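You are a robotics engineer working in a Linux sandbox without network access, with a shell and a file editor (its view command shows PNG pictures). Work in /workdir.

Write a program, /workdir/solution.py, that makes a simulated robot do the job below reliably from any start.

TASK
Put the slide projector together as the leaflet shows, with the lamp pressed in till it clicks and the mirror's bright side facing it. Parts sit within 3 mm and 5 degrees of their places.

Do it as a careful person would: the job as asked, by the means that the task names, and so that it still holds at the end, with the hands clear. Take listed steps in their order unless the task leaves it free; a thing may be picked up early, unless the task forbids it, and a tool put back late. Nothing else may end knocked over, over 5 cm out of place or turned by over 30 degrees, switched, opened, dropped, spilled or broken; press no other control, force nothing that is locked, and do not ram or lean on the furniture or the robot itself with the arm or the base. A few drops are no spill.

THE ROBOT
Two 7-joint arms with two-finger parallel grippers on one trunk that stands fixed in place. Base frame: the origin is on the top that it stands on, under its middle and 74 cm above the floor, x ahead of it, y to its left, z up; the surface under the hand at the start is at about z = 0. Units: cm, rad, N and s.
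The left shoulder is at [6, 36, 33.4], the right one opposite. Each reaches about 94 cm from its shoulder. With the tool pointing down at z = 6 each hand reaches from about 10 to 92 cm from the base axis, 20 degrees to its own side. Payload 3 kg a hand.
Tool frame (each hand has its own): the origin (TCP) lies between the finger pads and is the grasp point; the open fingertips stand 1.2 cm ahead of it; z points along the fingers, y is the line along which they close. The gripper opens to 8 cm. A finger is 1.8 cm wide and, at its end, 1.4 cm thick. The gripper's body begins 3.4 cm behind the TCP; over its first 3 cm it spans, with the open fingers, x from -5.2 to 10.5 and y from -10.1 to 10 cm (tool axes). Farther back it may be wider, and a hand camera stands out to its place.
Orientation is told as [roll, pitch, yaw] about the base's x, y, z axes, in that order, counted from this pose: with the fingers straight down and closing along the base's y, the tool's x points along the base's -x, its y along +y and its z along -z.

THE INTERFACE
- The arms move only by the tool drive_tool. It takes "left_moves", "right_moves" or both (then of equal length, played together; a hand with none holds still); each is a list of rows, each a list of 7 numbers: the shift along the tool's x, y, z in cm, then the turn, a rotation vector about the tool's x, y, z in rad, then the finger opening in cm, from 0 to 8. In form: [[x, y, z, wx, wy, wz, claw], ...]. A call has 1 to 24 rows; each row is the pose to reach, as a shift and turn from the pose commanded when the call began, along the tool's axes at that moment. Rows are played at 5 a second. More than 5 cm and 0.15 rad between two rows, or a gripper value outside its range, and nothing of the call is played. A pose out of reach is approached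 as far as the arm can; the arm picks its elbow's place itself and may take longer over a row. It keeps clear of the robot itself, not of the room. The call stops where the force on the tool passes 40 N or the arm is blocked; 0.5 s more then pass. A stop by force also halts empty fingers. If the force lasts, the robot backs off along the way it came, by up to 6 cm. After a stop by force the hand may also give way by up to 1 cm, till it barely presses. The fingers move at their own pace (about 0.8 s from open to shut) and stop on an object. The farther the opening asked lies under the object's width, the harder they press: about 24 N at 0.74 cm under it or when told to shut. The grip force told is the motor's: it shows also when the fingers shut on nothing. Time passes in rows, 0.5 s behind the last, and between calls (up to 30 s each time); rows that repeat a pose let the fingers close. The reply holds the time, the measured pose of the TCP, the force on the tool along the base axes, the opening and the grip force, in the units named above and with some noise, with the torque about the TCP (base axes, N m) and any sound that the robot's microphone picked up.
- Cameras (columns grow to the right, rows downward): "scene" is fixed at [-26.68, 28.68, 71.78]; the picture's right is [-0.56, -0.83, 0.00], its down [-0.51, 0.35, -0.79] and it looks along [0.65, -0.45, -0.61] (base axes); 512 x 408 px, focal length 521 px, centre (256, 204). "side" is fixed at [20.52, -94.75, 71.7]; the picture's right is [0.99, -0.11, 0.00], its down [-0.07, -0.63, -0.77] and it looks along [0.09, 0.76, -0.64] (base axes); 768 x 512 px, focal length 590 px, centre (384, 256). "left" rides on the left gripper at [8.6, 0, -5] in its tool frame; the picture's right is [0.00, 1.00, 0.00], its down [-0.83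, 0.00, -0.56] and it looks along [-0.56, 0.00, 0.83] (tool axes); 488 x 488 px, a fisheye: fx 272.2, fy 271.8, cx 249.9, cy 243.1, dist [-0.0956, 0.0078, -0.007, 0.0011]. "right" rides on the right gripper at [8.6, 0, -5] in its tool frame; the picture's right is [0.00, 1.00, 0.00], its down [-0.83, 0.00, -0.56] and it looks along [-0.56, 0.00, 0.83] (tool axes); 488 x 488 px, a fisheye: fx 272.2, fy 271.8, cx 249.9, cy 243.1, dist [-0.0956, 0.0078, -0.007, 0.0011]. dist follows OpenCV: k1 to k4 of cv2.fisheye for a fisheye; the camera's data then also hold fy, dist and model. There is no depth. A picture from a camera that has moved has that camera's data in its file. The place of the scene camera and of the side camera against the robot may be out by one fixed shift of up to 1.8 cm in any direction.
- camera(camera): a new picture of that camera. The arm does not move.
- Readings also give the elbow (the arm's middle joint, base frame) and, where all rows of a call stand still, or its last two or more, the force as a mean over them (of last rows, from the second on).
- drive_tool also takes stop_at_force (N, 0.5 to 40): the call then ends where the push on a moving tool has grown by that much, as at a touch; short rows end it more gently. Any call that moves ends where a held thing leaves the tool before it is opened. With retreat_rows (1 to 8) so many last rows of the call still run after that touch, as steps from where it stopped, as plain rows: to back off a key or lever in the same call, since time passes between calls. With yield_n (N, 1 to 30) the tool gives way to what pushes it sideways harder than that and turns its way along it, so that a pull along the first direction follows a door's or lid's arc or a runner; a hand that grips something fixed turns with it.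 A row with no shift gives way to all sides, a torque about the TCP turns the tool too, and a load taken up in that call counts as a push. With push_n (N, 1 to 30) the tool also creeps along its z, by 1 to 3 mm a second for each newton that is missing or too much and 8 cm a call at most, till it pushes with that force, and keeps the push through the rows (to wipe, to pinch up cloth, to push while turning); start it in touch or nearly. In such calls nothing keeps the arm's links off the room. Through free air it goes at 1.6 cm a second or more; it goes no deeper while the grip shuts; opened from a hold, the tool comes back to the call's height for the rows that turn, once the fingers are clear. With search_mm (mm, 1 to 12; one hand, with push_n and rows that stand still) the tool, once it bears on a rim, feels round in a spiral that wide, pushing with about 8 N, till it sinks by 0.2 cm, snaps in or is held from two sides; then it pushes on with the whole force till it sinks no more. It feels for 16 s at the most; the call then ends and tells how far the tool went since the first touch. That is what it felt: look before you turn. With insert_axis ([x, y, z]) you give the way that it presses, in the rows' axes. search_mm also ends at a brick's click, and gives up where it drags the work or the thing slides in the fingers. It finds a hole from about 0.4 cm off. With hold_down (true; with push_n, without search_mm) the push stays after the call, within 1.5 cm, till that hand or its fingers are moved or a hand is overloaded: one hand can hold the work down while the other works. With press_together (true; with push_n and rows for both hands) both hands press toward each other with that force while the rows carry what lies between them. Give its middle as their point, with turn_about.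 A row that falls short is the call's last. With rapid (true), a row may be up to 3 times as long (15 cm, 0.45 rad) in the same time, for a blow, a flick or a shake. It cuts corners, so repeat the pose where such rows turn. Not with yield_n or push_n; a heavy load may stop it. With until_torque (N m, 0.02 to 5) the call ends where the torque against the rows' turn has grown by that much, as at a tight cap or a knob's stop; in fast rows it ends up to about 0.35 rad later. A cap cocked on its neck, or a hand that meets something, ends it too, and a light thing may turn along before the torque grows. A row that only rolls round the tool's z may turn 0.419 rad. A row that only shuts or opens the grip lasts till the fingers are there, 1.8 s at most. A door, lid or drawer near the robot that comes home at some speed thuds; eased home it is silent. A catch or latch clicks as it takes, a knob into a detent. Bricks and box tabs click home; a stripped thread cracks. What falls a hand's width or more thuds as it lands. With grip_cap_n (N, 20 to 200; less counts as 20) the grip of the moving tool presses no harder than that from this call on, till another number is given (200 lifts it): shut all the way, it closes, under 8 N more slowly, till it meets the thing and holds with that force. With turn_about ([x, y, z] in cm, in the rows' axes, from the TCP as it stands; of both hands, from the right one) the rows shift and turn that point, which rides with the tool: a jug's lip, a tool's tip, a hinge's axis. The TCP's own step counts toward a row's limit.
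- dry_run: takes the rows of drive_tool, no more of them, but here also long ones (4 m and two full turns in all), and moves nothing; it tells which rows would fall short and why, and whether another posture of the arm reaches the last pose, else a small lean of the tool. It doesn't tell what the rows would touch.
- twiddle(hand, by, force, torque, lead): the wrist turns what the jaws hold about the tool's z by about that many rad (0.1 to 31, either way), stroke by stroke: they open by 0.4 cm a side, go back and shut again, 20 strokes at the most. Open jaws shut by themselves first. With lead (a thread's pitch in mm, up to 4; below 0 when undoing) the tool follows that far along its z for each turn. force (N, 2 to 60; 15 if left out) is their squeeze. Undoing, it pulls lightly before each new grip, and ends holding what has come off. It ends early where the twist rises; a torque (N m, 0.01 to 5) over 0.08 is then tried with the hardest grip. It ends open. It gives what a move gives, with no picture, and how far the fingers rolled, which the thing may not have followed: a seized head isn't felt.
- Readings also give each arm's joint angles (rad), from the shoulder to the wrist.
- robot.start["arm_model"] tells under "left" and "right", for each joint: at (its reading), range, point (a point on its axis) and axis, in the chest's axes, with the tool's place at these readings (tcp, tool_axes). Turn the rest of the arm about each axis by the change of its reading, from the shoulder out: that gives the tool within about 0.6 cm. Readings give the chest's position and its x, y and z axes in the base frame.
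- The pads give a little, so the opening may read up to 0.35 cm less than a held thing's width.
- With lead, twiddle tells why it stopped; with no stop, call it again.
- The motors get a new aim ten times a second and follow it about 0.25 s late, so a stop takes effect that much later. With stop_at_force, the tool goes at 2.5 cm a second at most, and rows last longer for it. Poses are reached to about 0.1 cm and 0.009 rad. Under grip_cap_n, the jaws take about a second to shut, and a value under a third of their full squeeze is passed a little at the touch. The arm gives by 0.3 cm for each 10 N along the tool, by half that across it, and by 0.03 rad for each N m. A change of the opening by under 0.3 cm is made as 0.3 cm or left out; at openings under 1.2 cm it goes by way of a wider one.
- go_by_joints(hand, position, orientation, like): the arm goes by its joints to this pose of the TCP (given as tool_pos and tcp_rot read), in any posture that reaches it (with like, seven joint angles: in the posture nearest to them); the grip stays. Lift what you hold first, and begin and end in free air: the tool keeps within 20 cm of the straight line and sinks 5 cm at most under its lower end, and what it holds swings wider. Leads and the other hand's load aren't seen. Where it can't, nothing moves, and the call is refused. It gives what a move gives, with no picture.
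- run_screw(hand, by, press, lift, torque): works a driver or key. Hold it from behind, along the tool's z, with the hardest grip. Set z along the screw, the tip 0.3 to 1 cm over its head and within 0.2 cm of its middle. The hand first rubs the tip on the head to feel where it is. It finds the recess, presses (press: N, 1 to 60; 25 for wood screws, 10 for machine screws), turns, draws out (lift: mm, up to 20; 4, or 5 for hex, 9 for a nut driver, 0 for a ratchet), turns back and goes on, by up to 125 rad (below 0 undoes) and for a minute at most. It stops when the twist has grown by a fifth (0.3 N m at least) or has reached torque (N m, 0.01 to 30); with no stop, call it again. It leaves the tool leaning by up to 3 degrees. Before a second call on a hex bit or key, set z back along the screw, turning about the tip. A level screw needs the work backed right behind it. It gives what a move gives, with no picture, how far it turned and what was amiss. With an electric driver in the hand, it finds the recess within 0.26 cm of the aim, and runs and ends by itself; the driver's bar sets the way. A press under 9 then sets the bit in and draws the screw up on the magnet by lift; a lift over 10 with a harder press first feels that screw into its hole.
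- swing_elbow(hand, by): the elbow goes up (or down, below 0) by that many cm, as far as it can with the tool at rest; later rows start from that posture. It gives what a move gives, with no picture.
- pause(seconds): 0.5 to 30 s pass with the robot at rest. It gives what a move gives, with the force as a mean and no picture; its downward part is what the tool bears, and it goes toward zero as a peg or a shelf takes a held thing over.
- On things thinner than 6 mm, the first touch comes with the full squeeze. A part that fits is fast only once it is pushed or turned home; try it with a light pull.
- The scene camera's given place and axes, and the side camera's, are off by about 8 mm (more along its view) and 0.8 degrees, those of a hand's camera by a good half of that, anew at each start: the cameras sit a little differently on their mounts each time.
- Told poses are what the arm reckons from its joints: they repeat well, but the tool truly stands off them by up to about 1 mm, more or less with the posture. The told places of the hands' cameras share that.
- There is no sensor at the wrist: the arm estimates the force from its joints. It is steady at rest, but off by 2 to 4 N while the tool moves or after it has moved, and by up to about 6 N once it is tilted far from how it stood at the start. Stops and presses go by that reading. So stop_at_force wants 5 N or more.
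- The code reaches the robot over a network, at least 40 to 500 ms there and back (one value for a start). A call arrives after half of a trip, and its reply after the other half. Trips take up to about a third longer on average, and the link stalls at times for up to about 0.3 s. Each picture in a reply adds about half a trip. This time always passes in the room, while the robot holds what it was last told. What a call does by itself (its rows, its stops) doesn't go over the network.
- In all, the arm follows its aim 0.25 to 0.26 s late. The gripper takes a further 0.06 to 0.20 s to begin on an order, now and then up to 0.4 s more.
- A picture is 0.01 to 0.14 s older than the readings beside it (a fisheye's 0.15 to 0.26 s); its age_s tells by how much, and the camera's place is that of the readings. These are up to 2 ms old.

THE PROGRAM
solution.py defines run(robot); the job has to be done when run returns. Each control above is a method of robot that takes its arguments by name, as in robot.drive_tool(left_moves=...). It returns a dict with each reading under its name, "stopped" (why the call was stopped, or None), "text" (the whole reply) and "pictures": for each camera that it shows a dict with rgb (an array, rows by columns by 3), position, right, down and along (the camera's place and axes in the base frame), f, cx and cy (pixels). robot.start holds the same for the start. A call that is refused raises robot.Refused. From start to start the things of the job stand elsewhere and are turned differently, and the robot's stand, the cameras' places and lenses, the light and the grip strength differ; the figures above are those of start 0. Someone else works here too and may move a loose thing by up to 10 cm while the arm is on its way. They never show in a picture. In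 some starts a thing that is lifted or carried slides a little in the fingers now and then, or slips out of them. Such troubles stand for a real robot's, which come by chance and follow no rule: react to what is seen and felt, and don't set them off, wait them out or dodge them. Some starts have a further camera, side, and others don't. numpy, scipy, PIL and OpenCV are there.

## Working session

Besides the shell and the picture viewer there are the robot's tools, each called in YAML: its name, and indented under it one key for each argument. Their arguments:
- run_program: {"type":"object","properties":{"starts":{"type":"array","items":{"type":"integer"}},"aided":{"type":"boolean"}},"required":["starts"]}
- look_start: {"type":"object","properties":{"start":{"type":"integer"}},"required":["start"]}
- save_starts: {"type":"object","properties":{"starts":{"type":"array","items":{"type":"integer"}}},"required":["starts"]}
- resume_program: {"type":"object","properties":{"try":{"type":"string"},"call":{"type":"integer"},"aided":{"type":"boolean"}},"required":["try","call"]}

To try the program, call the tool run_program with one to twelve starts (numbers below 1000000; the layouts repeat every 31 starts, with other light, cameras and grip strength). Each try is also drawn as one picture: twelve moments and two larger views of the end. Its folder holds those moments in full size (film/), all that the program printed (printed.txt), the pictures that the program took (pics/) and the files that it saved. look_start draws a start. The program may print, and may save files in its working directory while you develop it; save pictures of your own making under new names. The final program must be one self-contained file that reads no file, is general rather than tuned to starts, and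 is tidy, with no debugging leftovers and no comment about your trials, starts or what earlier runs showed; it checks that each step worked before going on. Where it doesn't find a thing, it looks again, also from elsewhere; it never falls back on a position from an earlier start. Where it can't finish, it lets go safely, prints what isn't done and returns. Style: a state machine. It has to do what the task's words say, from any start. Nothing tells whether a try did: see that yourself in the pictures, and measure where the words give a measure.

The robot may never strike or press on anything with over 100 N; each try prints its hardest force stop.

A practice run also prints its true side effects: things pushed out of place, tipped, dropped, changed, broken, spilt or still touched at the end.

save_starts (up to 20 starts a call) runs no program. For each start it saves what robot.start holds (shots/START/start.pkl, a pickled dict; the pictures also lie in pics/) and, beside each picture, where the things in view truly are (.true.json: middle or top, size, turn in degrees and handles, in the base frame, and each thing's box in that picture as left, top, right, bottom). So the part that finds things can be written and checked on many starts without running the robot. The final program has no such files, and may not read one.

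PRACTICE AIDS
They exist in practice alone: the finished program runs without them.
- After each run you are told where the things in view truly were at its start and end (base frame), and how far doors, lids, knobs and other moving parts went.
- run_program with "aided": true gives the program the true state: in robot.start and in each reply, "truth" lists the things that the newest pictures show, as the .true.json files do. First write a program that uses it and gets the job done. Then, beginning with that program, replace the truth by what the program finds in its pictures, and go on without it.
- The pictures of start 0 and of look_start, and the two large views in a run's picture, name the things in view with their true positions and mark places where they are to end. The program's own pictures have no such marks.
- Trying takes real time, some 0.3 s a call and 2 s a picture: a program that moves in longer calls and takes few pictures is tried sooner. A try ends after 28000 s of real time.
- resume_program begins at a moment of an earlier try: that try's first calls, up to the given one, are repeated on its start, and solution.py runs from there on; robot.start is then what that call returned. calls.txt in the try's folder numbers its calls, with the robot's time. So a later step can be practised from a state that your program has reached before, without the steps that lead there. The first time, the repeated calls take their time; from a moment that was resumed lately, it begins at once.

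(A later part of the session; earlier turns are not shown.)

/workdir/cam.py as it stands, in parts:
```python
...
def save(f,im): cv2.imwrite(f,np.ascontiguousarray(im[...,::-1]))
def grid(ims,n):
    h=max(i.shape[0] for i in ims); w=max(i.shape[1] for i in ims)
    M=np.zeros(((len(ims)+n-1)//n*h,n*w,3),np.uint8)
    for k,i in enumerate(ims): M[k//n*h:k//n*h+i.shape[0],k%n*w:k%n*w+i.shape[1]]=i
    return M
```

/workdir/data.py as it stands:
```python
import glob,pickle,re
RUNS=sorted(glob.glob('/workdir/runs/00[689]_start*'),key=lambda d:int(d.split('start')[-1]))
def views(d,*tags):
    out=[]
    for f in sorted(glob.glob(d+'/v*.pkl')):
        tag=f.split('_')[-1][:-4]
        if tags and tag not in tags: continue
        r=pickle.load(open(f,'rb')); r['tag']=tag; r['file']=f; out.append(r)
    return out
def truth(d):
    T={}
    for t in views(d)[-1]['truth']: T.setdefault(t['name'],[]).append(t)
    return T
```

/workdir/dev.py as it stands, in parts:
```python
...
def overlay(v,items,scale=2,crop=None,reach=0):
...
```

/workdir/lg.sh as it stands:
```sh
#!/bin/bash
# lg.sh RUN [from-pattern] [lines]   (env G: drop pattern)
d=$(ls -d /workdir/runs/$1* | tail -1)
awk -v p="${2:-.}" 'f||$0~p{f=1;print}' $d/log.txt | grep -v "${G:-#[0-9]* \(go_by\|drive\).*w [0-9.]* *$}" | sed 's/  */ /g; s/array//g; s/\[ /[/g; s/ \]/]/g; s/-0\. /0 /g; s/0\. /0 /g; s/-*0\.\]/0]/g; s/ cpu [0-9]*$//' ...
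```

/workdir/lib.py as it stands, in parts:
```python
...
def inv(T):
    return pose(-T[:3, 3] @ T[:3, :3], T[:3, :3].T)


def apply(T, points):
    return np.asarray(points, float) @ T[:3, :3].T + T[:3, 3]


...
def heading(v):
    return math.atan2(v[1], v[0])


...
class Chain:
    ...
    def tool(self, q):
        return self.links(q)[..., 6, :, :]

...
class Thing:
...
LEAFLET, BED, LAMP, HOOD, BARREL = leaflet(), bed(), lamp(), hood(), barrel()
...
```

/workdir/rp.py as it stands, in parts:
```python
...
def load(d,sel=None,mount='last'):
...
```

```bash
cd /workdir; cat tk.py sv.py sts.py; python tk.py 028_start25 "hood" | head -40
```

```text
# tk.py RUN name : true track of a part over the views
import sys,glob,pickle
d=sorted(glob.glob('/workdir/runs/%s*'%sys.argv[1]))[-1]; last=None
for f in sorted(glob.glob(d+'/v*.pkl')):
    r=pickle.load(open(f,'rb')); t=[(t['centre'],t['yaw']) for t in r['truth'] or [] if t['name'].endswith(sys.argv[2]) ]
    if t and t!=last: print(f.split('/')[-1][1:-4],*t,end='; '); last=t
print()
# sv.py RUN "sel" [RUN "sel" ...] : crops round the held / nearest part with overlay
from rp import *
import os
ims=[]; R=int(os.environ.get('R',110)); SC=int(os.environ.get('S',2))
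for run,sel in zip(sys.argv[1::2],sys.argv[2::2]):
    A,V=load(rundir(run),eval(sel))
    for v in V:
        parts=[t for t in v.things if t.kind.grasps]; k=STEPS[v.r['step']][0]
        th=min([t for t in parts if t.kind is k] or parts,key=lambda t:gap(t.pose,v.tool)[0])
        v.arm.tool=v.tool
        if os.environ.get('GAM'): v.rgb=255*(v.rgb/255)**.6
        im=overlay(v,v.things if os.environ.get('ALL') else [th],SC,(th.pose[:3,3],R) if R else None); cv2.putText(im,'%s %d %s'%(run[-3:],v.n,v.tag),(5,18),0,.6,(255,255,0),2); ims.append(im)
save('view/sheet.png',grid(ims,max(1,1800//ims[0].shape[1])))
import sys,glob,re
for d in sorted(sum([glob.glob('/workdir/runs/%s*'%r) for r in sys.argv[2:]],[])):
    out=[];cur=''
    for l in open(d+'/log.txt'):
        w=l.split(); l=' '.join(w).replace('[ ','[').replace(' ]',']').replace('-0.]','0]').replace('0.]','0]').replace('-0. ','0 ').replace('0. ','0 ').replace('0.','.')
        if w[0]=='move':
            if cur: out.append(cur)
            m=re.match(r'move (.*?) (left|right) (final|relay) w (\S+) (rough)?',l); cur='%s %s%s%s'%(m[1][:6],m[2][0],m[3][0],'R' if m[5] else '')
        elif w[0]=='held': m=re.match(r'held (\w+) (.*?) (\[.*)',l); v=[abs(float(x)) for x in m[3].strip('[]').split()]; cur+=' H%s/%s(%.2f,%.2f)'%(m[2].split()[0],m[2].split()[-1],max(v[:3]),max(v[3:]))
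        elif w[0]=='bedfit': cur+=' B'+','.join(l.split('[')[1].strip(']').split()[:1])
        elif w[0]=='above': cur+=' ^'+l.split()[1]
        elif w[0]=='feel': cur+=' feel'
        elif w[0]=='sits': m=re.match(r'sits .*? (True|False|None) (\S+) (\S+)',l); cur+=' S%s%s/%s'%(m[1][0],m[2],m[3])
        elif w[0]=='TROUBLE': cur+=' !'+l[8:26]
    out.append(cur); print(d.split('/')[-1])
    for o in out:
        if re.match(sys.argv[1],o): print('  ',o[:230])
000_survey ([42.2, -58.5, 5.8], -76.0); 031_checkgrip ([52.7, -62.9, 3.5], -99.0); 036_approach ([52.6, -62.8, 3.5], -99.0); 037_approach ([52.5, -62.8, 3.5], -99.0); 038_approach ([52.4, -62.8, 3.5], -99.0); 039_approach ([52.4, -62.8, 3.5], -100.0); 
```

```bash
cd /workdir; cat rp.py; R=0 S=1 python sv.py 028_start25 "[30,31,32,33,34,39]"; G=zzzz ./lg.sh 028_start25 "grasp hood" 12
```

```text
from dev import *
import glob,sys
BYNAME={k.name:k for k in KINDS.values()}
def rundir(s): return sorted(glob.glob('/workdir/runs/*'+s+'*' if '_' in s else '/workdir/runs/'+s+'_*'))[-1]
def load(d,sel=None,mount='last'):
    fr=FR(num(d)); A={k:Arm(fr,k) for k in('left','right')}; A['left'].other,A['right'].other=A['right'],A['left']; V=[]
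    fs=sorted(glob.glob(d+'/v*.pkl')); R=[pickle.load(open(f,'rb')) for f in fs]
    for n,(f,r) in enumerate(zip(fs,R)):
        if sel is not None and n not in sel: continue
        a=A[r['side']]; a.tool,a.joints,a.width=r['tool'],r['q'],r['width']; a.other.joints=r['oq']; a.other.tool=a.other.chain.tool(r['oq'])
        v=View(a,r['pic']); v.tag=f.split('_')[-1][:-4]; v.side=r['side']; v.n=n; v.r=r
        v.things=[Thing(BYNAME[k],P,ft) for k,P,ft in r['things']]; V.append(v)
    if mount=='last':
        for r in R: A[r['side']].mount=r['mount']
    return A,V
def show(V,scale=1,n=4,crop=None,things=True,f='view/sheet.png'):
    ims=[]
    for v in V:
        im=overlay(v,v.things if things is True else things or [],scale,crop); cv2.putText(im,'%d %s'%(v.n,v.tag),(5,18),0,.6,(255,255,0),2); ims.append(im)
    save(f,grid(ims,n))
if __name__=='__main__':
    d=rundir(sys.argv[1]); A,V=load(d,eval(sys.argv[2])); sc=float(sys.argv[3]) if len(sys.argv)>3 else 1
    show(V,sc,int(4/sc),things=len(sys.argv)<5)
grasp hood
 #171 drive r t302 [42.48 -60.57 19.91] F [2. 2. -1.] w 7.97 
 #172 drive r t307 [42.48 -60.63 9.64] F [3. 0 0] w 7.97 
 #173 drive r t309 [42.46 -60.6 7.67] F [3. 0 0] w 7.97 
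 #174 drive r t311 [42.46 -60.6 7.67] F [2. 0 0] w 6.97 
 #175 drive r t312 [42.46 -60.64 9.65] F [3. 1. -2.] w 6.97 
 #176 drive r t314 [42.46 -60.61 19.91] F [0 0 -1.] w 5.94 STOP the held thing left the tool; the commanded pose is now the measured one HEARD thud
TROUBLE the lift was stopped
recover hood
 #177 drive r t315 [42.46 -60.6 19.91] F [0 0 -1.] w 2.32 
check_grip hood
 #178 drive r t316 [42.46 -60.6 19.9] F [0 0 -1.] w 0.0 
```

View /workdir/view/sheet.png

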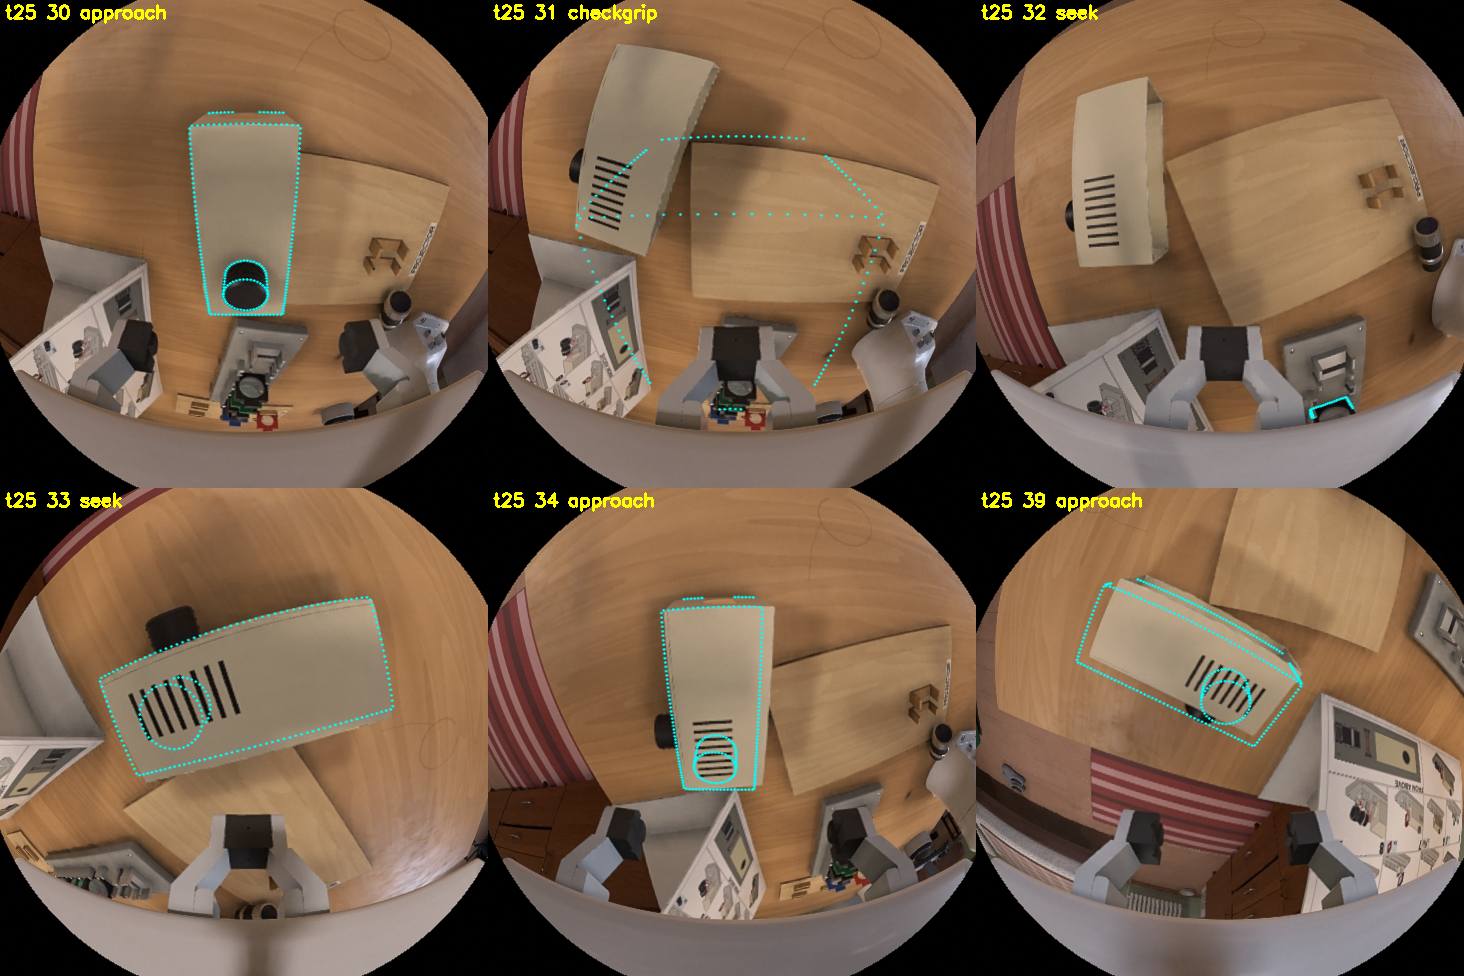

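```bash
cd /workdir; python sts.py "lens" 028 027 026; G=zzzz ./lg.sh 028_start51 "choose lens" 75
```

```text
026_start11
   lens b rf H.38/.42(0.09,0.01) H.34/.35(0.09,0.01) B.06 ^.02 ST.50/.50 ST.66/.66 ST.67/.68 ST.47/.50
026_start13
   lens b rr H.45/.48(0.13,0.01) H.43/.46(0.07,0.01) ^.10
   lens b rf H.31/.39(0.18,0.02) H.36/.36(0.03,0.00) B-.06 ^.08 ST.52/.54 ST.63/.63 ST.66/.71 ST.53/.54
026_start16
   lens b lrR H.44/.45(0.06,0.01) H.34/.35(0.04,0.01) ^.00
   lens b lf H.36/.36(0.11,0.01) H.37/.37(0.03,0.00) B.12 ^1.45 feel H.36/.37(0.03,0.03) ^-.44 SN.13/.21 SF.15/.34 SF.15/.36 !it does not sit in
   lens b rf H.28/.35(0.15,0.08) H.34/.34(0.03,0.00) B-.03 ^-.00 ST.54/.56 ST.64/.65 ST.71/.71 ST.55/.56
026_start19
   lens b rf H.35/.37(0.03,0.01) H.33/.35(0.07,0.01) B-.06 ^.08 ST.51/.53 ST.65/.66 ST.69/.70 ST.55/.55
026_start6
   lens b rf H.29/.36(0.13,0.03) H.32/.33(0.08,0.01) B.07 ^.00 ST.51/.55 ST.62/.62 ST.70/.69 ST.51/.53
026_start8
   lens b lrR H.24/.40(0.25,0.14) H.38/.39(0.07,0.00) ^.07
   lens b lf H.37/.37(0.12,0.02) H.36/.36(0.04,0.01) B-.04 ^.00 ST.51/.51 ST.59/.60 ST.64/.63 ST.49/.52
027_start12
   lens b rrR H.53/.55(0.05,0.01) H.54/.54(0.05,0.01) ^-.01
   lens b rf H.40/.41(0.14,0.01) H.28/.36(0.17,0.00) B.06 ^.24 feel H.35/.35(0.02,0.01) ^.29 ST.55/.56 ST.64/.64 ST.70/.71 ST.53/.55
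027_start15
   lens b lf !it lies otherwise 
   lens b rrR H.35/.40(0.20,0.03) H.38/.39(0.08,0.00) ^.04
   lens b lf H.22/.22(0.13,0.01) H.27/.27(0.02,0.00) B-.13 ^.86 feel H.27/.27(0.02,0.00) !it does not go in H.25/.25(0.03,0.00) B-.12 ^.08 feel H.27/.27(0.03,0.00) ^.11 ST.32/.34 ST.59/.59 ST.67/.69 ST.53/.53
027_start17
   lens b rf H.27/.27(0.14,0.02) H.35/.36(0.17,0.00) B.08 ^.05 feel H.31/.31(0.04,0.00) ^.09 SF.33/.37 ST.42/.42 ST.66/.66 ST.70/.70 ST.52/.54
027_start18
   lens b lrR H.21/.28(0.45,1.22) !it hung badly and 
   lens b lf !the jaws missed it
   lens b lf !it is no longer wh
   lens b lf H.33/.33(0.13,0.02) H.34/.34(0.02,0.00) B.03 ^.04 feel H.26/.26(0.02,0.00) ^.05 ST.42/.43 ST.63/.63 ST.63/.63 ST.49/.52
027_start20
   lens b rf H.36/.38(0.09,0.01) H.35/.35(0.10,0.01) B.13 ^-.09 feel H.34/.34(0.04,0.01) ^-.03 ST.46/.48 ST.64/.65 ST.68/.70 ST.44/.47
027_start21
   lens b rf H.30/.37(0.14,0.09) H.24/.30(0.25,0.03)
   lens b rr H.39/.42(0.17,0.01) ^.13
   lens b rf H.39/.40(0.16,0.02) H.34/.34(0.09,0.00) B.11 ^.05 feel H.35/.35(0.04,0.00) ^.04 ST.52/.54 ST.65/.65 ST.66/.67 ST.51/.54
027_start22
   lens b rrR H.44/.54(0.24,0.06) H.45/.45(0.05,0.00) ^-.05
   lens b rf H.36/.38(0.10,0.02) H.31/.35(0.08,0.00) B.02 ^1.13 feel H.34/.36(0.12,0.01) !it does not go in H.35/.36(0.06,0.01) B.01 ^1.10 feel H.35/.36(0.10,0.02) !it does not go in H.36/.36(0.07,0.00) B.02 ^1.24 feel H.35/.36(0.03,
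   lens b rf H.36/.36(0.02,0.00) B0 ^1.19 feel H.27/.27(0.03,0.01) !it does not go in H.28/.36(0.19,0.08) B.01 ^1.25 feel H.35/.35(0.06,0.01) !it does not go in H.37/.37(0.07,0.00) B.02 ^-.04 feel H.36/.37(0.08,0.01) ^.04 ST.50/.52 S
027_start23
   lens b lf H.35/.36(0.06,0.00) H.38/.38(0.05,0.01) B.04 ^.13 feel H.35/.36(0.04,0.00) ^.09 ST.50/.52 ST.62/.63 ST.61/.62 ST.48/.49
028_start24
   lens b rf H.32/.24(0.11,0.01) H.35/.26(0.02,0.01) B.09 ^.00 feel H.35/.22(0.00,0.00) ^.00 ST.55/.56 ST.62/.62 ST.71/.70 ST.51/.53
028_start25
028_start26
   lens b lf !the arm does not r
   lens b rrR H.43/.45(0.08,0.01) H.36/.35(0.10,0.01) ^.06
   lens b rf H.34/.24(0.09,0.01) H.35/.22(0.13,0.01) B.14 ^-.05 feel H.35/.33(0.00,0.00) ^-.05 ST.42/.46 ST.62/.62 ST.64/.67 ST.43/.45
028_start27
   lens b rrR !the lift was stopp
   lens b rrR H.00/.00(0.00,0.00) !it hung badly and 
   lens b lrR H.25/.36(0.71,0.78) !it hung badly and 
   lens b lrR H.37/.37(0.05,0.00) H.36/.25(0.09,0.00) ^.07
   lens b rf !it is no longer wh
   lens b rf H.43/.44(0.09,0.02) H.26/.25(0.02,0.01) B.16 ^.71 feel H.29/.27(0.00,0.00) !it does not go in H.30/.22(0.00,0.00) B.17 ^1.53 feel H.31/.25(0.00,0.00) !it does not go in H.28/.25(0.42,0.02)
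   lens b rf H.34/.26(0.00,0.00) B.13 ^.46 feel H.29/.24(0.00,0.00) ^.46
   lens b rf H.35/.25(0.00,0.00) B.13 ^.87 feel H.21/.28(0.21,0.13) !it has shifted in  H.29/.26(0.00,0.00) B.14 ^.46 feel H.28/.26(0.00,0.00) !it does not go in H.31/.26(0.00,0.00) B.15 ^.73 feel H.19/.26(0.00,0.00) !it does not go 
   lens b rf !the lift was stopp
   lens b rf H.40/.45(0.07,0.03) H.32/.23(0.09,0.04) B.17 ^1.15 feel H.33/.24(0.00,0.00) !it does not go in H.35/.27(0.00,0.00) B.18 ^1.09 feel H.26/.25(0.07,0.07) !it does not go in H.35/.29(0.00,0.00) B.17 ^-.02 feel H.37/.27(0.00,
028_start28
   lens b rf H.28/.32(0.12,0.02) H.34/.29(0.18,0.01) B.12 ^.07 feel H.33/.28(0.00,0.00) ^.07 ST.35/.36 ST.65/.65 ST.61/.63 ST.46/.47
028_start29
   lens b lrR H.37/.38(0.04,0.01) H.37/.37(0.03,0.00) ^-.01
   lens b lf H.37/.23(0.12,0.02) H.35/.23(0.01,0.00) B-.04 ^.07 feel H.34/.24(0.00,0.00) ^.08 ST.47/.49 ST.66/.66 ST.63/.63 ST.49/.51
028_start51
   lens b rf H.30/.22(0.06,0.01) H.25/.22(0.07,0.01) B-.06 ^.46 feel H.24/.21(0.00,0.00) !it does not go in H.27/.22(0.00,0.00) B-.07 ^.43 feel H.24/.21(0.00,0.00) !it does not go in H.27/.22(0.00,0.00) B-.06 ^.86 feel H.23/.23(0.00,
   lens b rf H.25/.28(0.00,0.00) B-.06 ^.68 feel H.21/.23(0.00,0.00) !it does not go in H.27/.31(0.00,0.00) B-.04 ^.62 feel H.19/.23(0.00,0.00) !it does not go in H.21/.28(0.00,0.00) B-.05 ^.61 feel H.16/.22(0.00,0.00) !it does not g
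   lens b rf H.22/.22(0.00,0.00) B.01 ^.03 feel H.21/.22(0.00,0.00) ^.03 ST.47/.48 ST.58/.60 ST.65/.68 ST.43/.45
028_start53
   lens b rrR H.38/.54(0.08,0.07) H.49/.50(0.05,0.00) ^-.00
   lens b rf H.34/.22(0.07,0.00) H.31/.22(0.09,0.02) B-.05 ^.59 feel H.35/.26(0.00,0.00) !it does not go in H.36/.24(0.00,0.00) B-.06 ^.51 feel H.36/.25(0.00,0.00) !it does not go in H.36/.23(0.00,0.00) B-.07 ^.65 feel H.27/.33(0.29,
   lens b rr H.34/.27(0.00,0.00) ^.04
   lens b rf H.39/.26(0.10,0.01) H.37/.24(0.13,0.00) B-.03 ^1.08 feel H.34/.23(0.00,0.00) !it does not go in H.35/.25(0.00,0.00) B-.06 ^1.07 feel H.28/.27(0.00,0.00) !it does not go in H.28/.24(0.00,0.00) B-.04 ^.37 feel H.26/.25(0.0
   lens b rr H.32/.28(0.02,0.11) ^.07
   lens b rf H.42/.26(0.11,0.02) H.29/.23(0.13,0.02) B-.04 ^.06 feel H.36/.25(0.00,0.00) ^.06 ST.56/.58 ST.63/.64 ST.71/.71 ST.55/.56
choose lens barrel
 move lens barrel right final w 4.3 [-0.69 0 2.6] [0.97 0 -0.26] take [20.84 -16.69 2.75] [-0.11 -0.34 -0.94] 6.1 put [33.99 -39.44 5.99] [-0.48 0.26 -0.84] 5.3
approach lens barrel
 #274 go_by l t466 [50.97 -6.7 40.74] F [-1. -2. 0] w 6.61 
 #275 go_by l t468 [45.67 20.76 49.72] F [-1. 0 -1.] w 6.61 
 #276 go_by r t471 [41.24 -27.54 35.81] F [1. 0 0] w 4.39 
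 #277 go_by r t473 [20.88 -16.73 15.88] F [1. 1. 1.] w 4.39 
 #278 drive r t474 [20.88 -16.71 15.86] F [1. 1. 2.] w 6.1 
 #279 drive r t475 [20.88 -16.71 15.86] F [1. 1. 2.] w 6.1 
 view 44
 follow lens barrel True 0.54 0.52 [18.47 -17.96 2.15] tilt 0.00 moved 0.20 0.01
grasp lens barrel
 #282 drive r t477 [20.73 -16.7 15.94] F [0 0 0] w 6.1 
 #283 drive r t482 [20.7 -16.65 4.91] F [2. 0 2.] w 6.1 
 #284 drive r t484 [20.72 -16.64 2.87] F [-1. 0 1.] w 6.1 
 #285 drive r t486 [20.72 -16.63 2.87] F [0 1. 2.] w 4.32 
 #286 drive r t486 [20.75 -16.66 4.88] F [1. -2. -2.] w 4.32 
 #287 drive r t488 [20.7 -16.62 15.96] F [-1. -1. -2.] w 4.32 
check_grip lens barrel
 #288 drive r t489 [20.7 -16.62 15.94] F [-1. -1. -3.] w 4.32 
 view 45
 held True 0.30 0.31 0.22 [0.03 0.06 -0.02 0 -0.01 0]
carry lens barrel
 #290 go_by r t493 [34.01 -39.46 15.77] F [-1. 4. -2.] w 4.32 
check_grip lens barrel
 #291 drive r t494 [34.01 -39.46 15.77] F [-1. 4. -2.] w 4.32 
 view 46
 held True 0.25 0.25 0.22 [0.06 -0.07 0.05 0 0.01 0]
line_up lens barrel
 bedfit [-0.06 0]
lower lens barrel
 #293 drive r t496 [34.01 -39.46 15.77] F [-1. 4. -2.] w 4.32 
 #294 drive r t500 [34.01 -39.44 9.04] F [-2. 0 1.] w 4.32 
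 #295 drive r t504 [33.96 -39.4 6.48] F [1. 1. -1.] w 4.3 TOUCH 
 above 0.46
feel lens barrel
 #296 drive r t504 [33.99 -39.41 6.45] F [1. 4. 0] w 4.3 
 view 47
 held True 0.24 0.24 0.21 [0 0 0 0 0 0]
TROUBLE it does not go in
recover lens barrel
 #298 drive r t506 [33.99 -39.41 6.45] F [1. 4. 0] w 4.3 
 #299 drive r t509 [33.95 -39.48 16.52] F [-1. 1. -4.] w 4.3 
check_grip lens barrel
 #300 drive r t510 [33.95 -39.47 16.51] F [-1. 1. -4.] w 4.3 
 view 48
 held True 0.27 0.28 0.22 [0 0 0 0 0 0]
line_up lens barrel
 bedfit [-0.07 0.15]
lower lens barrel
 #302 drive r t512 [33.94 -39.46 16.47] F [0 2. -4.] w 4.3 
 #303 drive r t516 [34.01 -39.45 8.99] F [-1. 2. -1.] w 4.3 
 #304 drive r t520 [33.94 -39.4 6.47] F [-1. 3. 0] w 4.3 TOUCH 
 above 0.43
feel lens barrel
 #305 drive r t520 [33.96 -39.41 6.49] F [-1. 3. 0] w 4.3 
 view 49
 held True 0.24 0.24 0.21 [0 0 0 0 0 0]
TROUBLE it does not go in
recover lens barrel
 #307 drive r t523 [33.96 -39.41 6.5] F [-1. 3. 0] w 4.3 
 #308 drive r t526 [33.92 -39.5 16.52] F [1. 0 -5.] w 4.3 
check_grip lens barrel
 #309 drive r t526 [33.94 -39.49 16.5] F [2. 1. -4.] w 4.3 
 view 50
 held True 0.27 0.28 0.22 [0 0 0 0 0 0]
line_up lens barrel
 bedfit [-0.06 -0.15]
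lower lens barrel
 #311 drive r t528 [34. -39.8 16.57] F [0 2. -2.] w 4.3 
 #312 drive r t532 [34.02 -39.75 9.08] F [1. 1. 0] w 4.3 
 #313 drive r t536 [33.99 -39.81 6.87] F [-2. 0 -1.] w 4.3 TOUCH 
 above 0.86
feel lens barrel
 #314 drive r t536 [33.99 -39.81 6.87] F [-2. 0 -1.] w 4.3 
```

```bash
cd /workdir; cat > e10.py <<'E'
import sys,glob,pickle,numpy as np
from lib import *
np.set_printoptions(precision=2,suppress=True,linewidth=200)
for d in sorted(sum([glob.glob('/workdir/runs/%s*'%r) for r in sys.argv[1:]],[])):
    bed=None; out=[]
    for f in sorted(glob.glob(d+'/v*.pkl')):
        r=pickle.load(open(f,'rb'))
        for t in r['truth'] or []:
            if t['name'].endswith('bed'): bed=t
        if r['step']==7 and f.endswith(('feel.pkl','inspect.pkl')):
            t=[t for t in r['truth'] or [] if 'barrel' in t['name']]
            est=[P for k,P,_ in r['things'] if k=='lens barrel']; B=[P for k,P,_ in r['things'] if k=='bed'][0]
            if t and est:
                rel=inv(B)@est[0]
                out.append('  %s true %s yaw %s size %s | est %s ax %s | tool z %s'%(f.split('/')[-1][1:-4],np.array(t[0]['centre'])-np.r_[bed['centre'][:2],0],t[0]['yaw'],t[0].get('size'),np.array([rel[1,3],-rel[0,3],rel[2,3]]),rel[:3,2],r['tool'][:3,2]))
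    print(d.split('/')[-1],bed and (bed['centre'],bed['yaw']),'est',B[:2,3] if out else '', '%.3f'%heading(B[:,0]) if out else ''); print('\n'.join(out))
E
python e10.py 028_start51 028_start53 028_start27 027_start22 027_start15; python - <<'E'
import pickle
r=pickle.load(open('/workdir/runs/028_start51/v047_feel.pkl','rb'))
for t in r['truth']: print(t)
E
```

```text
027_start15 ([23.5, -24.9, 2.9], -90.0) est [ 23.74 -24.97] -1.571
  057_feel true [  0.  -12.    6.2] yaw -90.0 size [6.8, 4.3, 4.3] | est [ -0.13 -11.81   6.26] ax [ 1. -0. -0.] | tool z [-0.48 -0.25 -0.84]
  059_feel true [  0.1 -11.9   5.4] yaw -90.0 size [6.8, 4.3, 4.3] | est [ -0.15 -11.76   5.48] ax [ 1.    0.01 -0.  ] | tool z [-0.49 -0.25 -0.83]
  060_inspect true [  0.1 -11.9   5.4] yaw -90.0 size [6.8, 4.3, 4.3] | est [  0.   -11.85   5.4 ] ax [1. 0. 0.] | tool z [-0.49 -0.25 -0.84]
027_start22 ([33.7, -20.0, 2.9], -90.0) est [ 33.66 -19.96] -1.569
  046_feel true [  0.  -11.7   6.7] yaw -91.0 size [6.8, 4.3, 4.3] | est [  0.   -11.86   6.56] ax [ 1. -0. -0.] | tool z [-0.48  0.28 -0.83]
  048_feel true [  0.  -11.8   6.6] yaw -91.0 size [6.8, 4.3, 4.3] | est [ -0.05 -11.75   6.53] ax [1. 0. 0.] | tool z [-0.48  0.27 -0.83]
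  050_feel true [  0.  -12.1   6.6] yaw -90.0 size [6.8, 4.3, 4.3] | est [  0.04 -11.92   6.63] ax [ 1.  0. -0.] | tool z [-0.49  0.25 -0.84]
  055_feel true [  0.1 -11.7   6.7] yaw -92.0 size [6.8, 4.3, 4.3] | est [ -0.04 -11.53   6.58] ax [ 1.  0. -0.] | tool z [-0.49  0.24 -0.84]
  057_feel true [  0.  -12.3   6.7] yaw -91.0 size [6.8, 4.3, 4.3] | est [ -0.02 -12.17   6.63] ax [ 1. -0. -0.] | tool z [-0.5   0.15 -0.86]
  059_feel true [  0.1 -12.    5.4] yaw -90.0 size [6.8, 4.3, 4.3] | est [  0.05 -11.77   5.36] ax [ 1.  0. -0.] | tool z [-0.49  0.13 -0.86]
  060_inspect true [  0.  -11.9   5.4] yaw -91.0 size [6.8, 4.3, 4.3] | est [  0.   -11.85   5.4 ] ax [ 1. -0.  0.] | tool z [-0.49  0.13 -0.86]
028_start27 ([33.7, -25.0, 2.9], -90.0) est [ 33.76 -25.  ] -1.569
  085_feel true [  0.1 -11.9   6.1] yaw -90.0 size [6.8, 4.3, 4.3] | est [  0.07 -11.87   6.12] ax [ 1.  0. -0.] | tool z [-0.48  0.29 -0.83]
  087_feel true [  0.3 -11.7   7. ] yaw -91.0 size [6.8, 4.3, 4.3] | est [  0.25 -11.67   6.93] ax [ 1.  0. -0.] | tool z [-0.49  0.29 -0.83]
  090_feel true [  0.  -11.9   5.6] yaw -90.0 size [6.8, 4.3, 4.3] | est [  0.18 -11.91   5.86] ax [ 1. -0. -0.] | tool z [-0.25  0.31 -0.92]
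  095_feel true [  0.  -11.6   6.4] yaw -91.0 size [6.8, 4.3, 4.3] | est [  0.06 -11.56   6.27] ax [ 1.  0. -0.] | tool z [-0.25  0.31 -0.92]
  097_feel true [  0.  -11.9   5.6] yaw -90.0 size [6.8, 4.3, 4.3] | est [  0.21 -12.08   5.86] ax [ 1. -0.  0.] | tool z [-0.26  0.18 -0.95]
  099_feel true [  0.  -11.8   6.3] yaw -92.0 size [6.8, 4.3, 4.3] | est [  0.09 -11.9    6.12] ax [ 1. -0.  0.] | tool z [-0.26  0.18 -0.95]
  101_feel true [  0.1 -11.7   6.5] yaw -92.0 size [6.8, 4.3, 4.3] | est [  0.19 -11.72   6.24] ax [1.   0.   0.01] | tool z [-0.26  0.17 -0.95]
  103_feel true [  0.1 -11.9   6.4] yaw -93.0 size [6.8, 4.3, 4.3] | est [  0.2  -11.94   6.12] ax [ 1. -0. -0.] | tool z [-0.26  0.18 -0.95]
  113_feel true [  0.  -11.7   6.6] yaw -89.0 size [6.8, 4.3, 4.3] | est [  0.16 -11.54   6.54] ax [1. 0. 0.] | tool z [-0.47  0.32 -0.82]
  115_feel true [  0.1 -12.3   6.6] yaw -90.0 size [6.8, 4.3, 4.3] | est [  0.12 -12.17   6.52] ax [ 1. -0. -0.] | tool z [-0.48  0.33 -0.81]
  117_feel true [  0.1 -11.9   5.4] yaw -90.0 size [6.8, 4.3, 4.3] | est [  0.19 -11.83   5.38] ax [ 1.  0. -0.] | tool z [-0.48  0.26 -0.84]
  118_inspect true [  0.  -11.9   5.4] yaw -91.0 size [6.8, 4.3, 4.3] | est [  0.   -11.85   5.4 ] ax [ 1. -0.  0.] | tool z [-0.48  0.26 -0.84]
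028_start51 ([33.7, -25.0, 2.9], -90.0) est [ 33.63 -24.98] -1.570
  047_feel true [ -0.1 -12.    6. ] yaw -90.0 size [6.8, 4.3, 4.3] | est [ -0.05 -11.71   5.83] ax [ 1.  0. -0.] | tool z [-0.48  0.26 -0.83]
  049_feel true [ -0.1 -12.    6. ] yaw -90.0 size [6.8, 4.3, 4.3] | est [ -0.08 -11.72   5.85] ax [1.   0.   0.01] | tool z [-0.49  0.26 -0.83]
  051_feel true [  0.1 -12.4   6.6] yaw -93.0 size [6.8, 4.3, 4.3] | est [ -0.04 -12.11   6.26] ax [ 1.   -0.   -0.01] | tool z [-0.49  0.27 -0.83]
  056_feel true [  0.  -11.8   6.5] yaw -94.0 size [6.8, 4.3, 4.3] | est [ -0.13 -11.56   6.07] ax [1. 0. 0.] | tool z [-0.49  0.26 -0.83]
  058_feel true [  0.1 -12.4   6.6] yaw -96.0 size [6.8, 4.3, 4.3] | est [ -0.14 -12.08   6.02] ax [ 1.    0.01 -0.01] | tool z [-0.48  0.27 -0.83]
  060_feel true [  0.5 -12.2   6.8] yaw -99.0 size [6.8, 4.3, 4.3] | est [  0.11 -11.79   6.03] ax [ 1. -0. -0.] | tool z [-0.48  0.26 -0.83]
  063_feel true [  0.6 -12.4   7. ] yaw -109.0 size [6.8, 4.3, 4.3] | est [ -0.14 -11.65   5.43] ax [1. 0. 0.] | tool z [-0.43  0.53 -0.73]
  064_inspect true [ -0.1 -11.9   5.4] yaw -90.0 size [6.8, 4.3, 4.3] | est [ -0.   -11.85   5.4 ] ax [1. 0. 0.] | tool z [-0.43  0.53 -0.73]
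028_start53 ([33.7, -20.0, 2.9], -90.0) est [ 33.66 -20.04] -1.570
  045_feel true [ -0.1 -11.9   5.9] yaw -90.0 size [6.8, 4.3, 4.3] | est [ -0.   -11.73   5.99] ax [ 1.  0. -0.] | tool z [-0.48  0.24 -0.84]
  047_feel true [ -0.1 -11.9   5.8] yaw -90.0 size [6.8, 4.3, 4.3] | est [  0.04 -11.75   5.91] ax [ 1. -0. -0.] | tool z [-0.49  0.24 -0.84]
  049_feel true [ -0.1 -12.3   6.4] yaw -96.0 size [6.8, 4.3, 4.3] | est [ -0.27 -12.09   6.06] ax [ 1.    0.   -0.01] | tool z [-0.49  0.24 -0.84]
  055_feel true [  0.  -11.7   6.5] yaw -91.0 size [6.8, 4.3, 4.3] | est [ -0.02 -11.64   6.53] ax [ 1. -0.  0.] | tool z [-0.48  0.25 -0.84]
  057_feel true [  0.  -12.2   6.6] yaw -92.0 size [6.8, 4.3, 4.3] | est [ -0.09 -12.13   6.43] ax [1.   0.   0.01] | tool z [-0.48  0.24 -0.84]
  059_feel true [  0.1 -11.9   6. ] yaw -93.0 size [6.8, 4.3, 4.3] | est [ -0.02 -11.82   5.83] ax [ 1.   -0.    0.01] | tool z [-0.48  0.24 -0.84]
  067_feel true [  0.  -11.9   5.4] yaw -91.0 size [6.8, 4.3, 4.3] | est [ -0.01 -11.76   5.46] ax [ 1. -0.  0.] | tool z [-0.48  0.29 -0.83]
  068_inspect true [  0.  -11.9   5.4] yaw -90.0 size [6.8, 4.3, 4.3] | est [  0.   -11.85   5.4 ] ax [1. 0. 0.] | tool z [-0.48  0.29 -0.83]
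{'name': 'lamp mirror', 'centre': [33.6, -12.8, 5.9], 'size': [0.8, 5.6, 7.0], 'yaw': -90.0, 'tilt': 0, 'foot_top_z': [2.4, 9.4]}
{'name': 'condenser lens', 'centre': [33.7, -20.2, 5.9], 'size': [1.2, 5.6, 7.0], 'yaw': -90.0, 'tilt': 0, 'foot_top_z': [2.4, 9.4]}
{'name': 'heat filter', 'centre': [33.6, -23.7, 5.9], 'size': [0.6, 5.6, 7.0], 'yaw': -90.0, 'tilt': 0, 'foot_top_z': [2.4, 9.4]}
{'name': 'condenser lens', 'centre': [33.7, -27.2, 5.9], 'size': [1.2, 5.6, 7.0], 'yaw': -90.0, 'tilt': 0, 'foot_top_z': [2.4, 9.4]}
{'name': 'slide carrier', 'centre': [33.7, -31.2, 5.9], 'size': [0.9, 5.6, 7.0], 'yaw': -90.0, 'tilt': 0, 'foot_top_z': [2.4, 9.4]}
{'name': 'lens barrel', 'centre': [33.6, -37.0, 6.0], 'size': [6.8, 4.3, 4.3], 'yaw': -90.0, 'tilt': 15, 'foot_top_z': [3.2, 8.8]}
{'name': 'lamp hood', 'centre': [33.6, -20.1, 7.5], 'size': [17.1, 7.0, 10.1], 'yaw': -90.0, 'tilt': 0, 'foot_top_z': [2.4, 12.5]}
{'name': 'projector lamp', 'centre': [33.7, -16.4, 5.8], 'size': [2.6, 2.6, 6.7], 'yaw': 141.0, 'tilt': 0, 'foot_top_z': [2.4, 9.1]}
{'name': 'projector hood board', 'centre': [33.5, -53.0, 1.7], 'size': [20.0, 30.0, 3.4], 'yaw': -87.0, 'tilt': 0, 'foot_top_z': [0.0, 3.4]}
{'name': 'projector bed', 'centre': [33.7, -25.0, 2.9], 'size': [31.0, 11.0, 5.7], 'yaw': -90.0, 'tilt': 0, 'foot_top_z': [0.0, 5.7]}
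{'name': 'projector leaflet', 'centre': [61.3, -26.6, 13.3], 'size': [42.0, 19.3, 26.5], 'yaw': -89.0, 'tilt': 0, 'foot_top_z': [0.0, 26.5]}
{'name': 'projector glass board', 'centre': [32.2, 2.7, 1.1], 'size': [16.0, 30.0, 2.2], 'yaw': -96.0, 'tilt': 0, 'foot_top_z': [0.0, 2.2]}
```

```bash
cd /workdir; R=90 S=3 GAM=1 python sv.py 028_start51 "[46,47,51]" 028_start53 "[]"; ls runs/028_start51/film
```

```text
00_0s.png
01_25s.png
02_70s.png
03_98s.png
04_127s.png
05_162s.png
06_205s.png
07_256s.png
08_320s.png
09_422s.png
10_520s.png
11_638s.png
```

View /workdir/view/sheet.png

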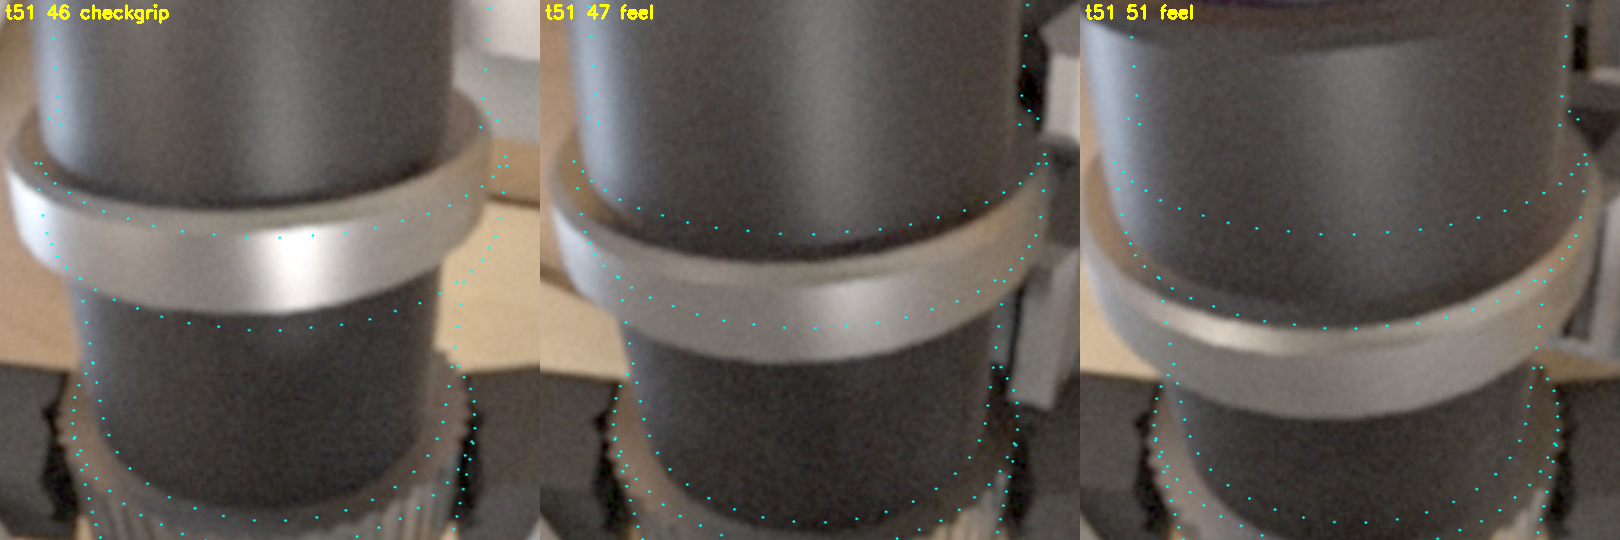

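```bash
cd /workdir; cat dev.py e9.py; ls runs | awk -F_ '{print $1}' | uniq -c | tr '\n' ' '
```

```text
import lib as S, pickle, numpy as np, cv2, math, time
from lib import *
from data import *
from cam import save, grid
np.set_printoptions(precision=3,suppress=True,linewidth=200)
class FR:
    def __init__(s,n): s.start=pickle.load(open(f'/workdir/shots/{n%31}/start.pkl','rb'))
KINDS=dict(bed=BED,leaflet=LEAFLET,lamp=LAMP,hood=HOOD,barrel=BARREL,mirror=MIRROR,condenser=CONDENSER,filter=FILTER,carrier=CARRIER,hood_board=HOOD_BOARD,glass_board=GLASS_BOARD)
SHAPES={k:v.shape for k,v in KINDS.items()}
def Th(name,T):
    t=Thing(KINDS[name],T); t.name=name; return t
def num(d): return int(d.split('start')[-1])
def session(d,cal=True):
    fr=FR(num(d)); A={k:Arm(fr,k) for k in('left','right')}; A['left'].other,A['right'].other=A['right'],A['left']
    V=[]
    for r in views(d):
        a=A[r['side']]; a.tool,a.joints,a.width=r['tool'],r['q'],r['width']; a.other.joints=r['oq']; a.other.tool=a.other.chain.tool(r['oq'])
        v=View(a,r['pic']); v.tag=r['tag']; v.side=r['side']; V.append(v)
    if cal:
        M=pickle.load(open('/workdir/mounts.pkl','rb'))[num(d)]
        for k in A: A[k].mount=M[k]
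    return A,V
NAMES={'lamp mirror':'mirror','condenser lens':'condenser','heat filter':'filter','slide carrier':'carrier','lens barrel':'barrel','lamp hood':'hood','projector lamp':'lamp','projector leaflet':'leaflet','projector hood board':'hood_board','projector glass board':'glass_board','projector bed':'bed'}
def true_things(d):
    out=[]
    for n,ts in truth(d).items():
        if n not in NAMES: continue
        for t in ts:
            k=NAMES[n]; c=t['centre']; y=math.radians(t['yaw'])
            if k in('bed','hood_board','glass_board'): T=flat(c[0],c[1],0,y)
            elif k=='leaflet': T=flat(c[0],c[1],0,y+math.pi/2)@shift(-9.65)
            elif k=='hood': T=flat(c[0],c[1],c[2]-1.15,y)
            elif k in('barrel','lamp'): T=flat(*c,y)@turn(EY,math.pi/2)
            else: T=flat(c[0],c[1],c[2]-.5,y)
            th=Th(k,T); th.t=t; out.append(th)
    return out
def overlay(v,items,scale=2,crop=None,reach=0):
    im=cv2.resize(v.rgb.clip(0,255).astype(np.uint8),None,fx=scale,fy=scale,interpolation=cv2.INTER_CUBIC)
    for th in items:
        P,px,ac,col=v.outline(th.kind.shape,th.pose,[o for o in items if o is not th])
        for p in px: cv2.circle(im,tuple((((p+.5)*scale-.5)*16).astype(int)),12,(0,255,255),-1,cv2.LINE_AA,4)
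        if reach and len(px):
            off,cl=v.find_edges(px,ac,col,reach)
            for p,c in zip(px+off[:,None]*ac,cl):
                if c>.1: cv2.circle(im,tuple((((p+.5)*scale-.5)*16).astype(int)),12,(255,0,int(255*c)),-1,cv2.LINE_AA,4)
    if crop is not None:
        u=(v.pixels(apply(inv(v.pose),crop[0]))*scale).astype(int); r=crop[1]*scale
        im=cv2.copyMakeBorder(im,r,r,r,r,0); u=u.clip(0,488*scale); im=im[u[1]:u[1]+2*r,u[0]:u[0]+2*r]
    return np.ascontiguousarray(im)
def from_truth(ts):
    out=[]
    for t in ts:
        if t['name'] not in NAMES: continue
        k=NAMES[t['name']]; c=t['centre']; y=math.radians(t['yaw'])
        if k in('bed','hood_board','glass_board'): T=flat(c[0],c[1],0,y)
        elif k=='leaflet': T=flat(c[0],c[1],0,y+math.pi/2)@shift(-9.65)
        elif k=='hood': T=flat(c[0],c[1],c[2]-1.15,y)
        elif k in('barrel','lamp'): T=flat(*c,y)@turn(EY,math.pi/2)
        else: T=flat(c[0],c[1],c[2]-.5,y)
        th=Th(k,T); th.t=t
        if not any(o.name==k and gap(o.pose,T)[0]<.5 for o in out): out.append(th)
    return out
def start_things(n):
    import glob,json
    return from_truth([t for f in glob.glob(f'/workdir/shots/{n%31}/pics/*.true.json') for t in json.load(open(f))['things']])
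from rp import *
import re
rows=[]
for d in sorted(sum([glob.glob('/workdir/runs/%s*'%r) for r in ('020','021','026','027')],[])):
    fs=sorted(glob.glob(d+'/v*.pkl')); R=[pickle.load(open(f,'rb')) for f in fs]; groups=[]; prev=None
    for f,r in zip(fs,R):
        if r['held']=='lens barrel':
            if prev is None or 'approach' in prevf: groups.append([])
            groups[-1].append(r)
        prev,prevf=r,f
    for g in groups:
        tr=[]
        for r in g:
            t=[t for t in r['truth'] if 'barrel' in t['name']]
            if t: tr.append(apply(inv(r['tool']),t[0]['centre']))
        if not tr or abs(g[0]['grip'][1,2])>0.1: continue
        c=np.mean(tr,0); e=[float((apply(r['grip'],(0,0,.055))-c)@r['grip'][:3,2]) for r in g]
        eye=unit(apply(inv(g[0]['grip']),HAND_CAMERA[:3,3]))[2]
        if np.ptp(tr,axis=0).max()<.35: rows.append(e[:3]+[e[-1]]*(3-len(e))); print(d[-11:],'eye %.2f'%eye,np.round(e,2)[:8])
R=np.array(rows); print(R.mean(0),R.std(0))
      1 003       1 004       1 005       1 006       2 007       4 008      12 009       1 010       1 011       1 012       1 013       1 014       3 015       1 016       6 017       1 018       1 019       6 020       2 021       1 022       1 023       1 024       1 025       6 026       8 027       8 028 
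```

```bash
cd /workdir; cat > e11.py <<'E'
from rp import *
import os
def cases(runs,part='lens barrel'):
    out=[]
    for d in sorted(sum([glob.glob('/workdir/runs/%s*'%r) for r in runs],[])):
        fs=sorted(glob.glob(d+'/v*.pkl')); R=[pickle.load(open(f,'rb')) for f in fs]
        for n,(f,r) in enumerate(zip(fs,R)):
            if r['held']==part: out.append((d,n,f.split('_')[-1][:-4],r,fs[n-1].split('_')[-1][:-4],R[n+1] if n+1<len(R) else None))
    return out
if __name__=='__main__':
    ims=[]
    for run,n in [('028_start51',46),('028_start53',44),('028_start27',84),('028_start24',None),('028_start28',None),('027_start15',56)]:
        c=[c for c in cases([run]) if c[1]==n or n is None and c[2]=='checkgrip'][-1]
        A,(v,)=load(c[0],[c[1]]); v.arm.tool=v.tool
        th=Thing(BARREL,v.tool@c[5]['grip']); v.rgb0=v.rgb
        im=overlay(v,[th],2,(apply(th.pose,(0,0,0)),150),reach=5); cv2.putText(im,'%s %d'%(run,c[1]),(5,18),0,.6,(255,255,0),2); ims.append(im)
    save('view/sheet.png',grid(ims,3))
E
OMP_NUM_THREADS=1 python e11.py
```

```text
(no output)
```

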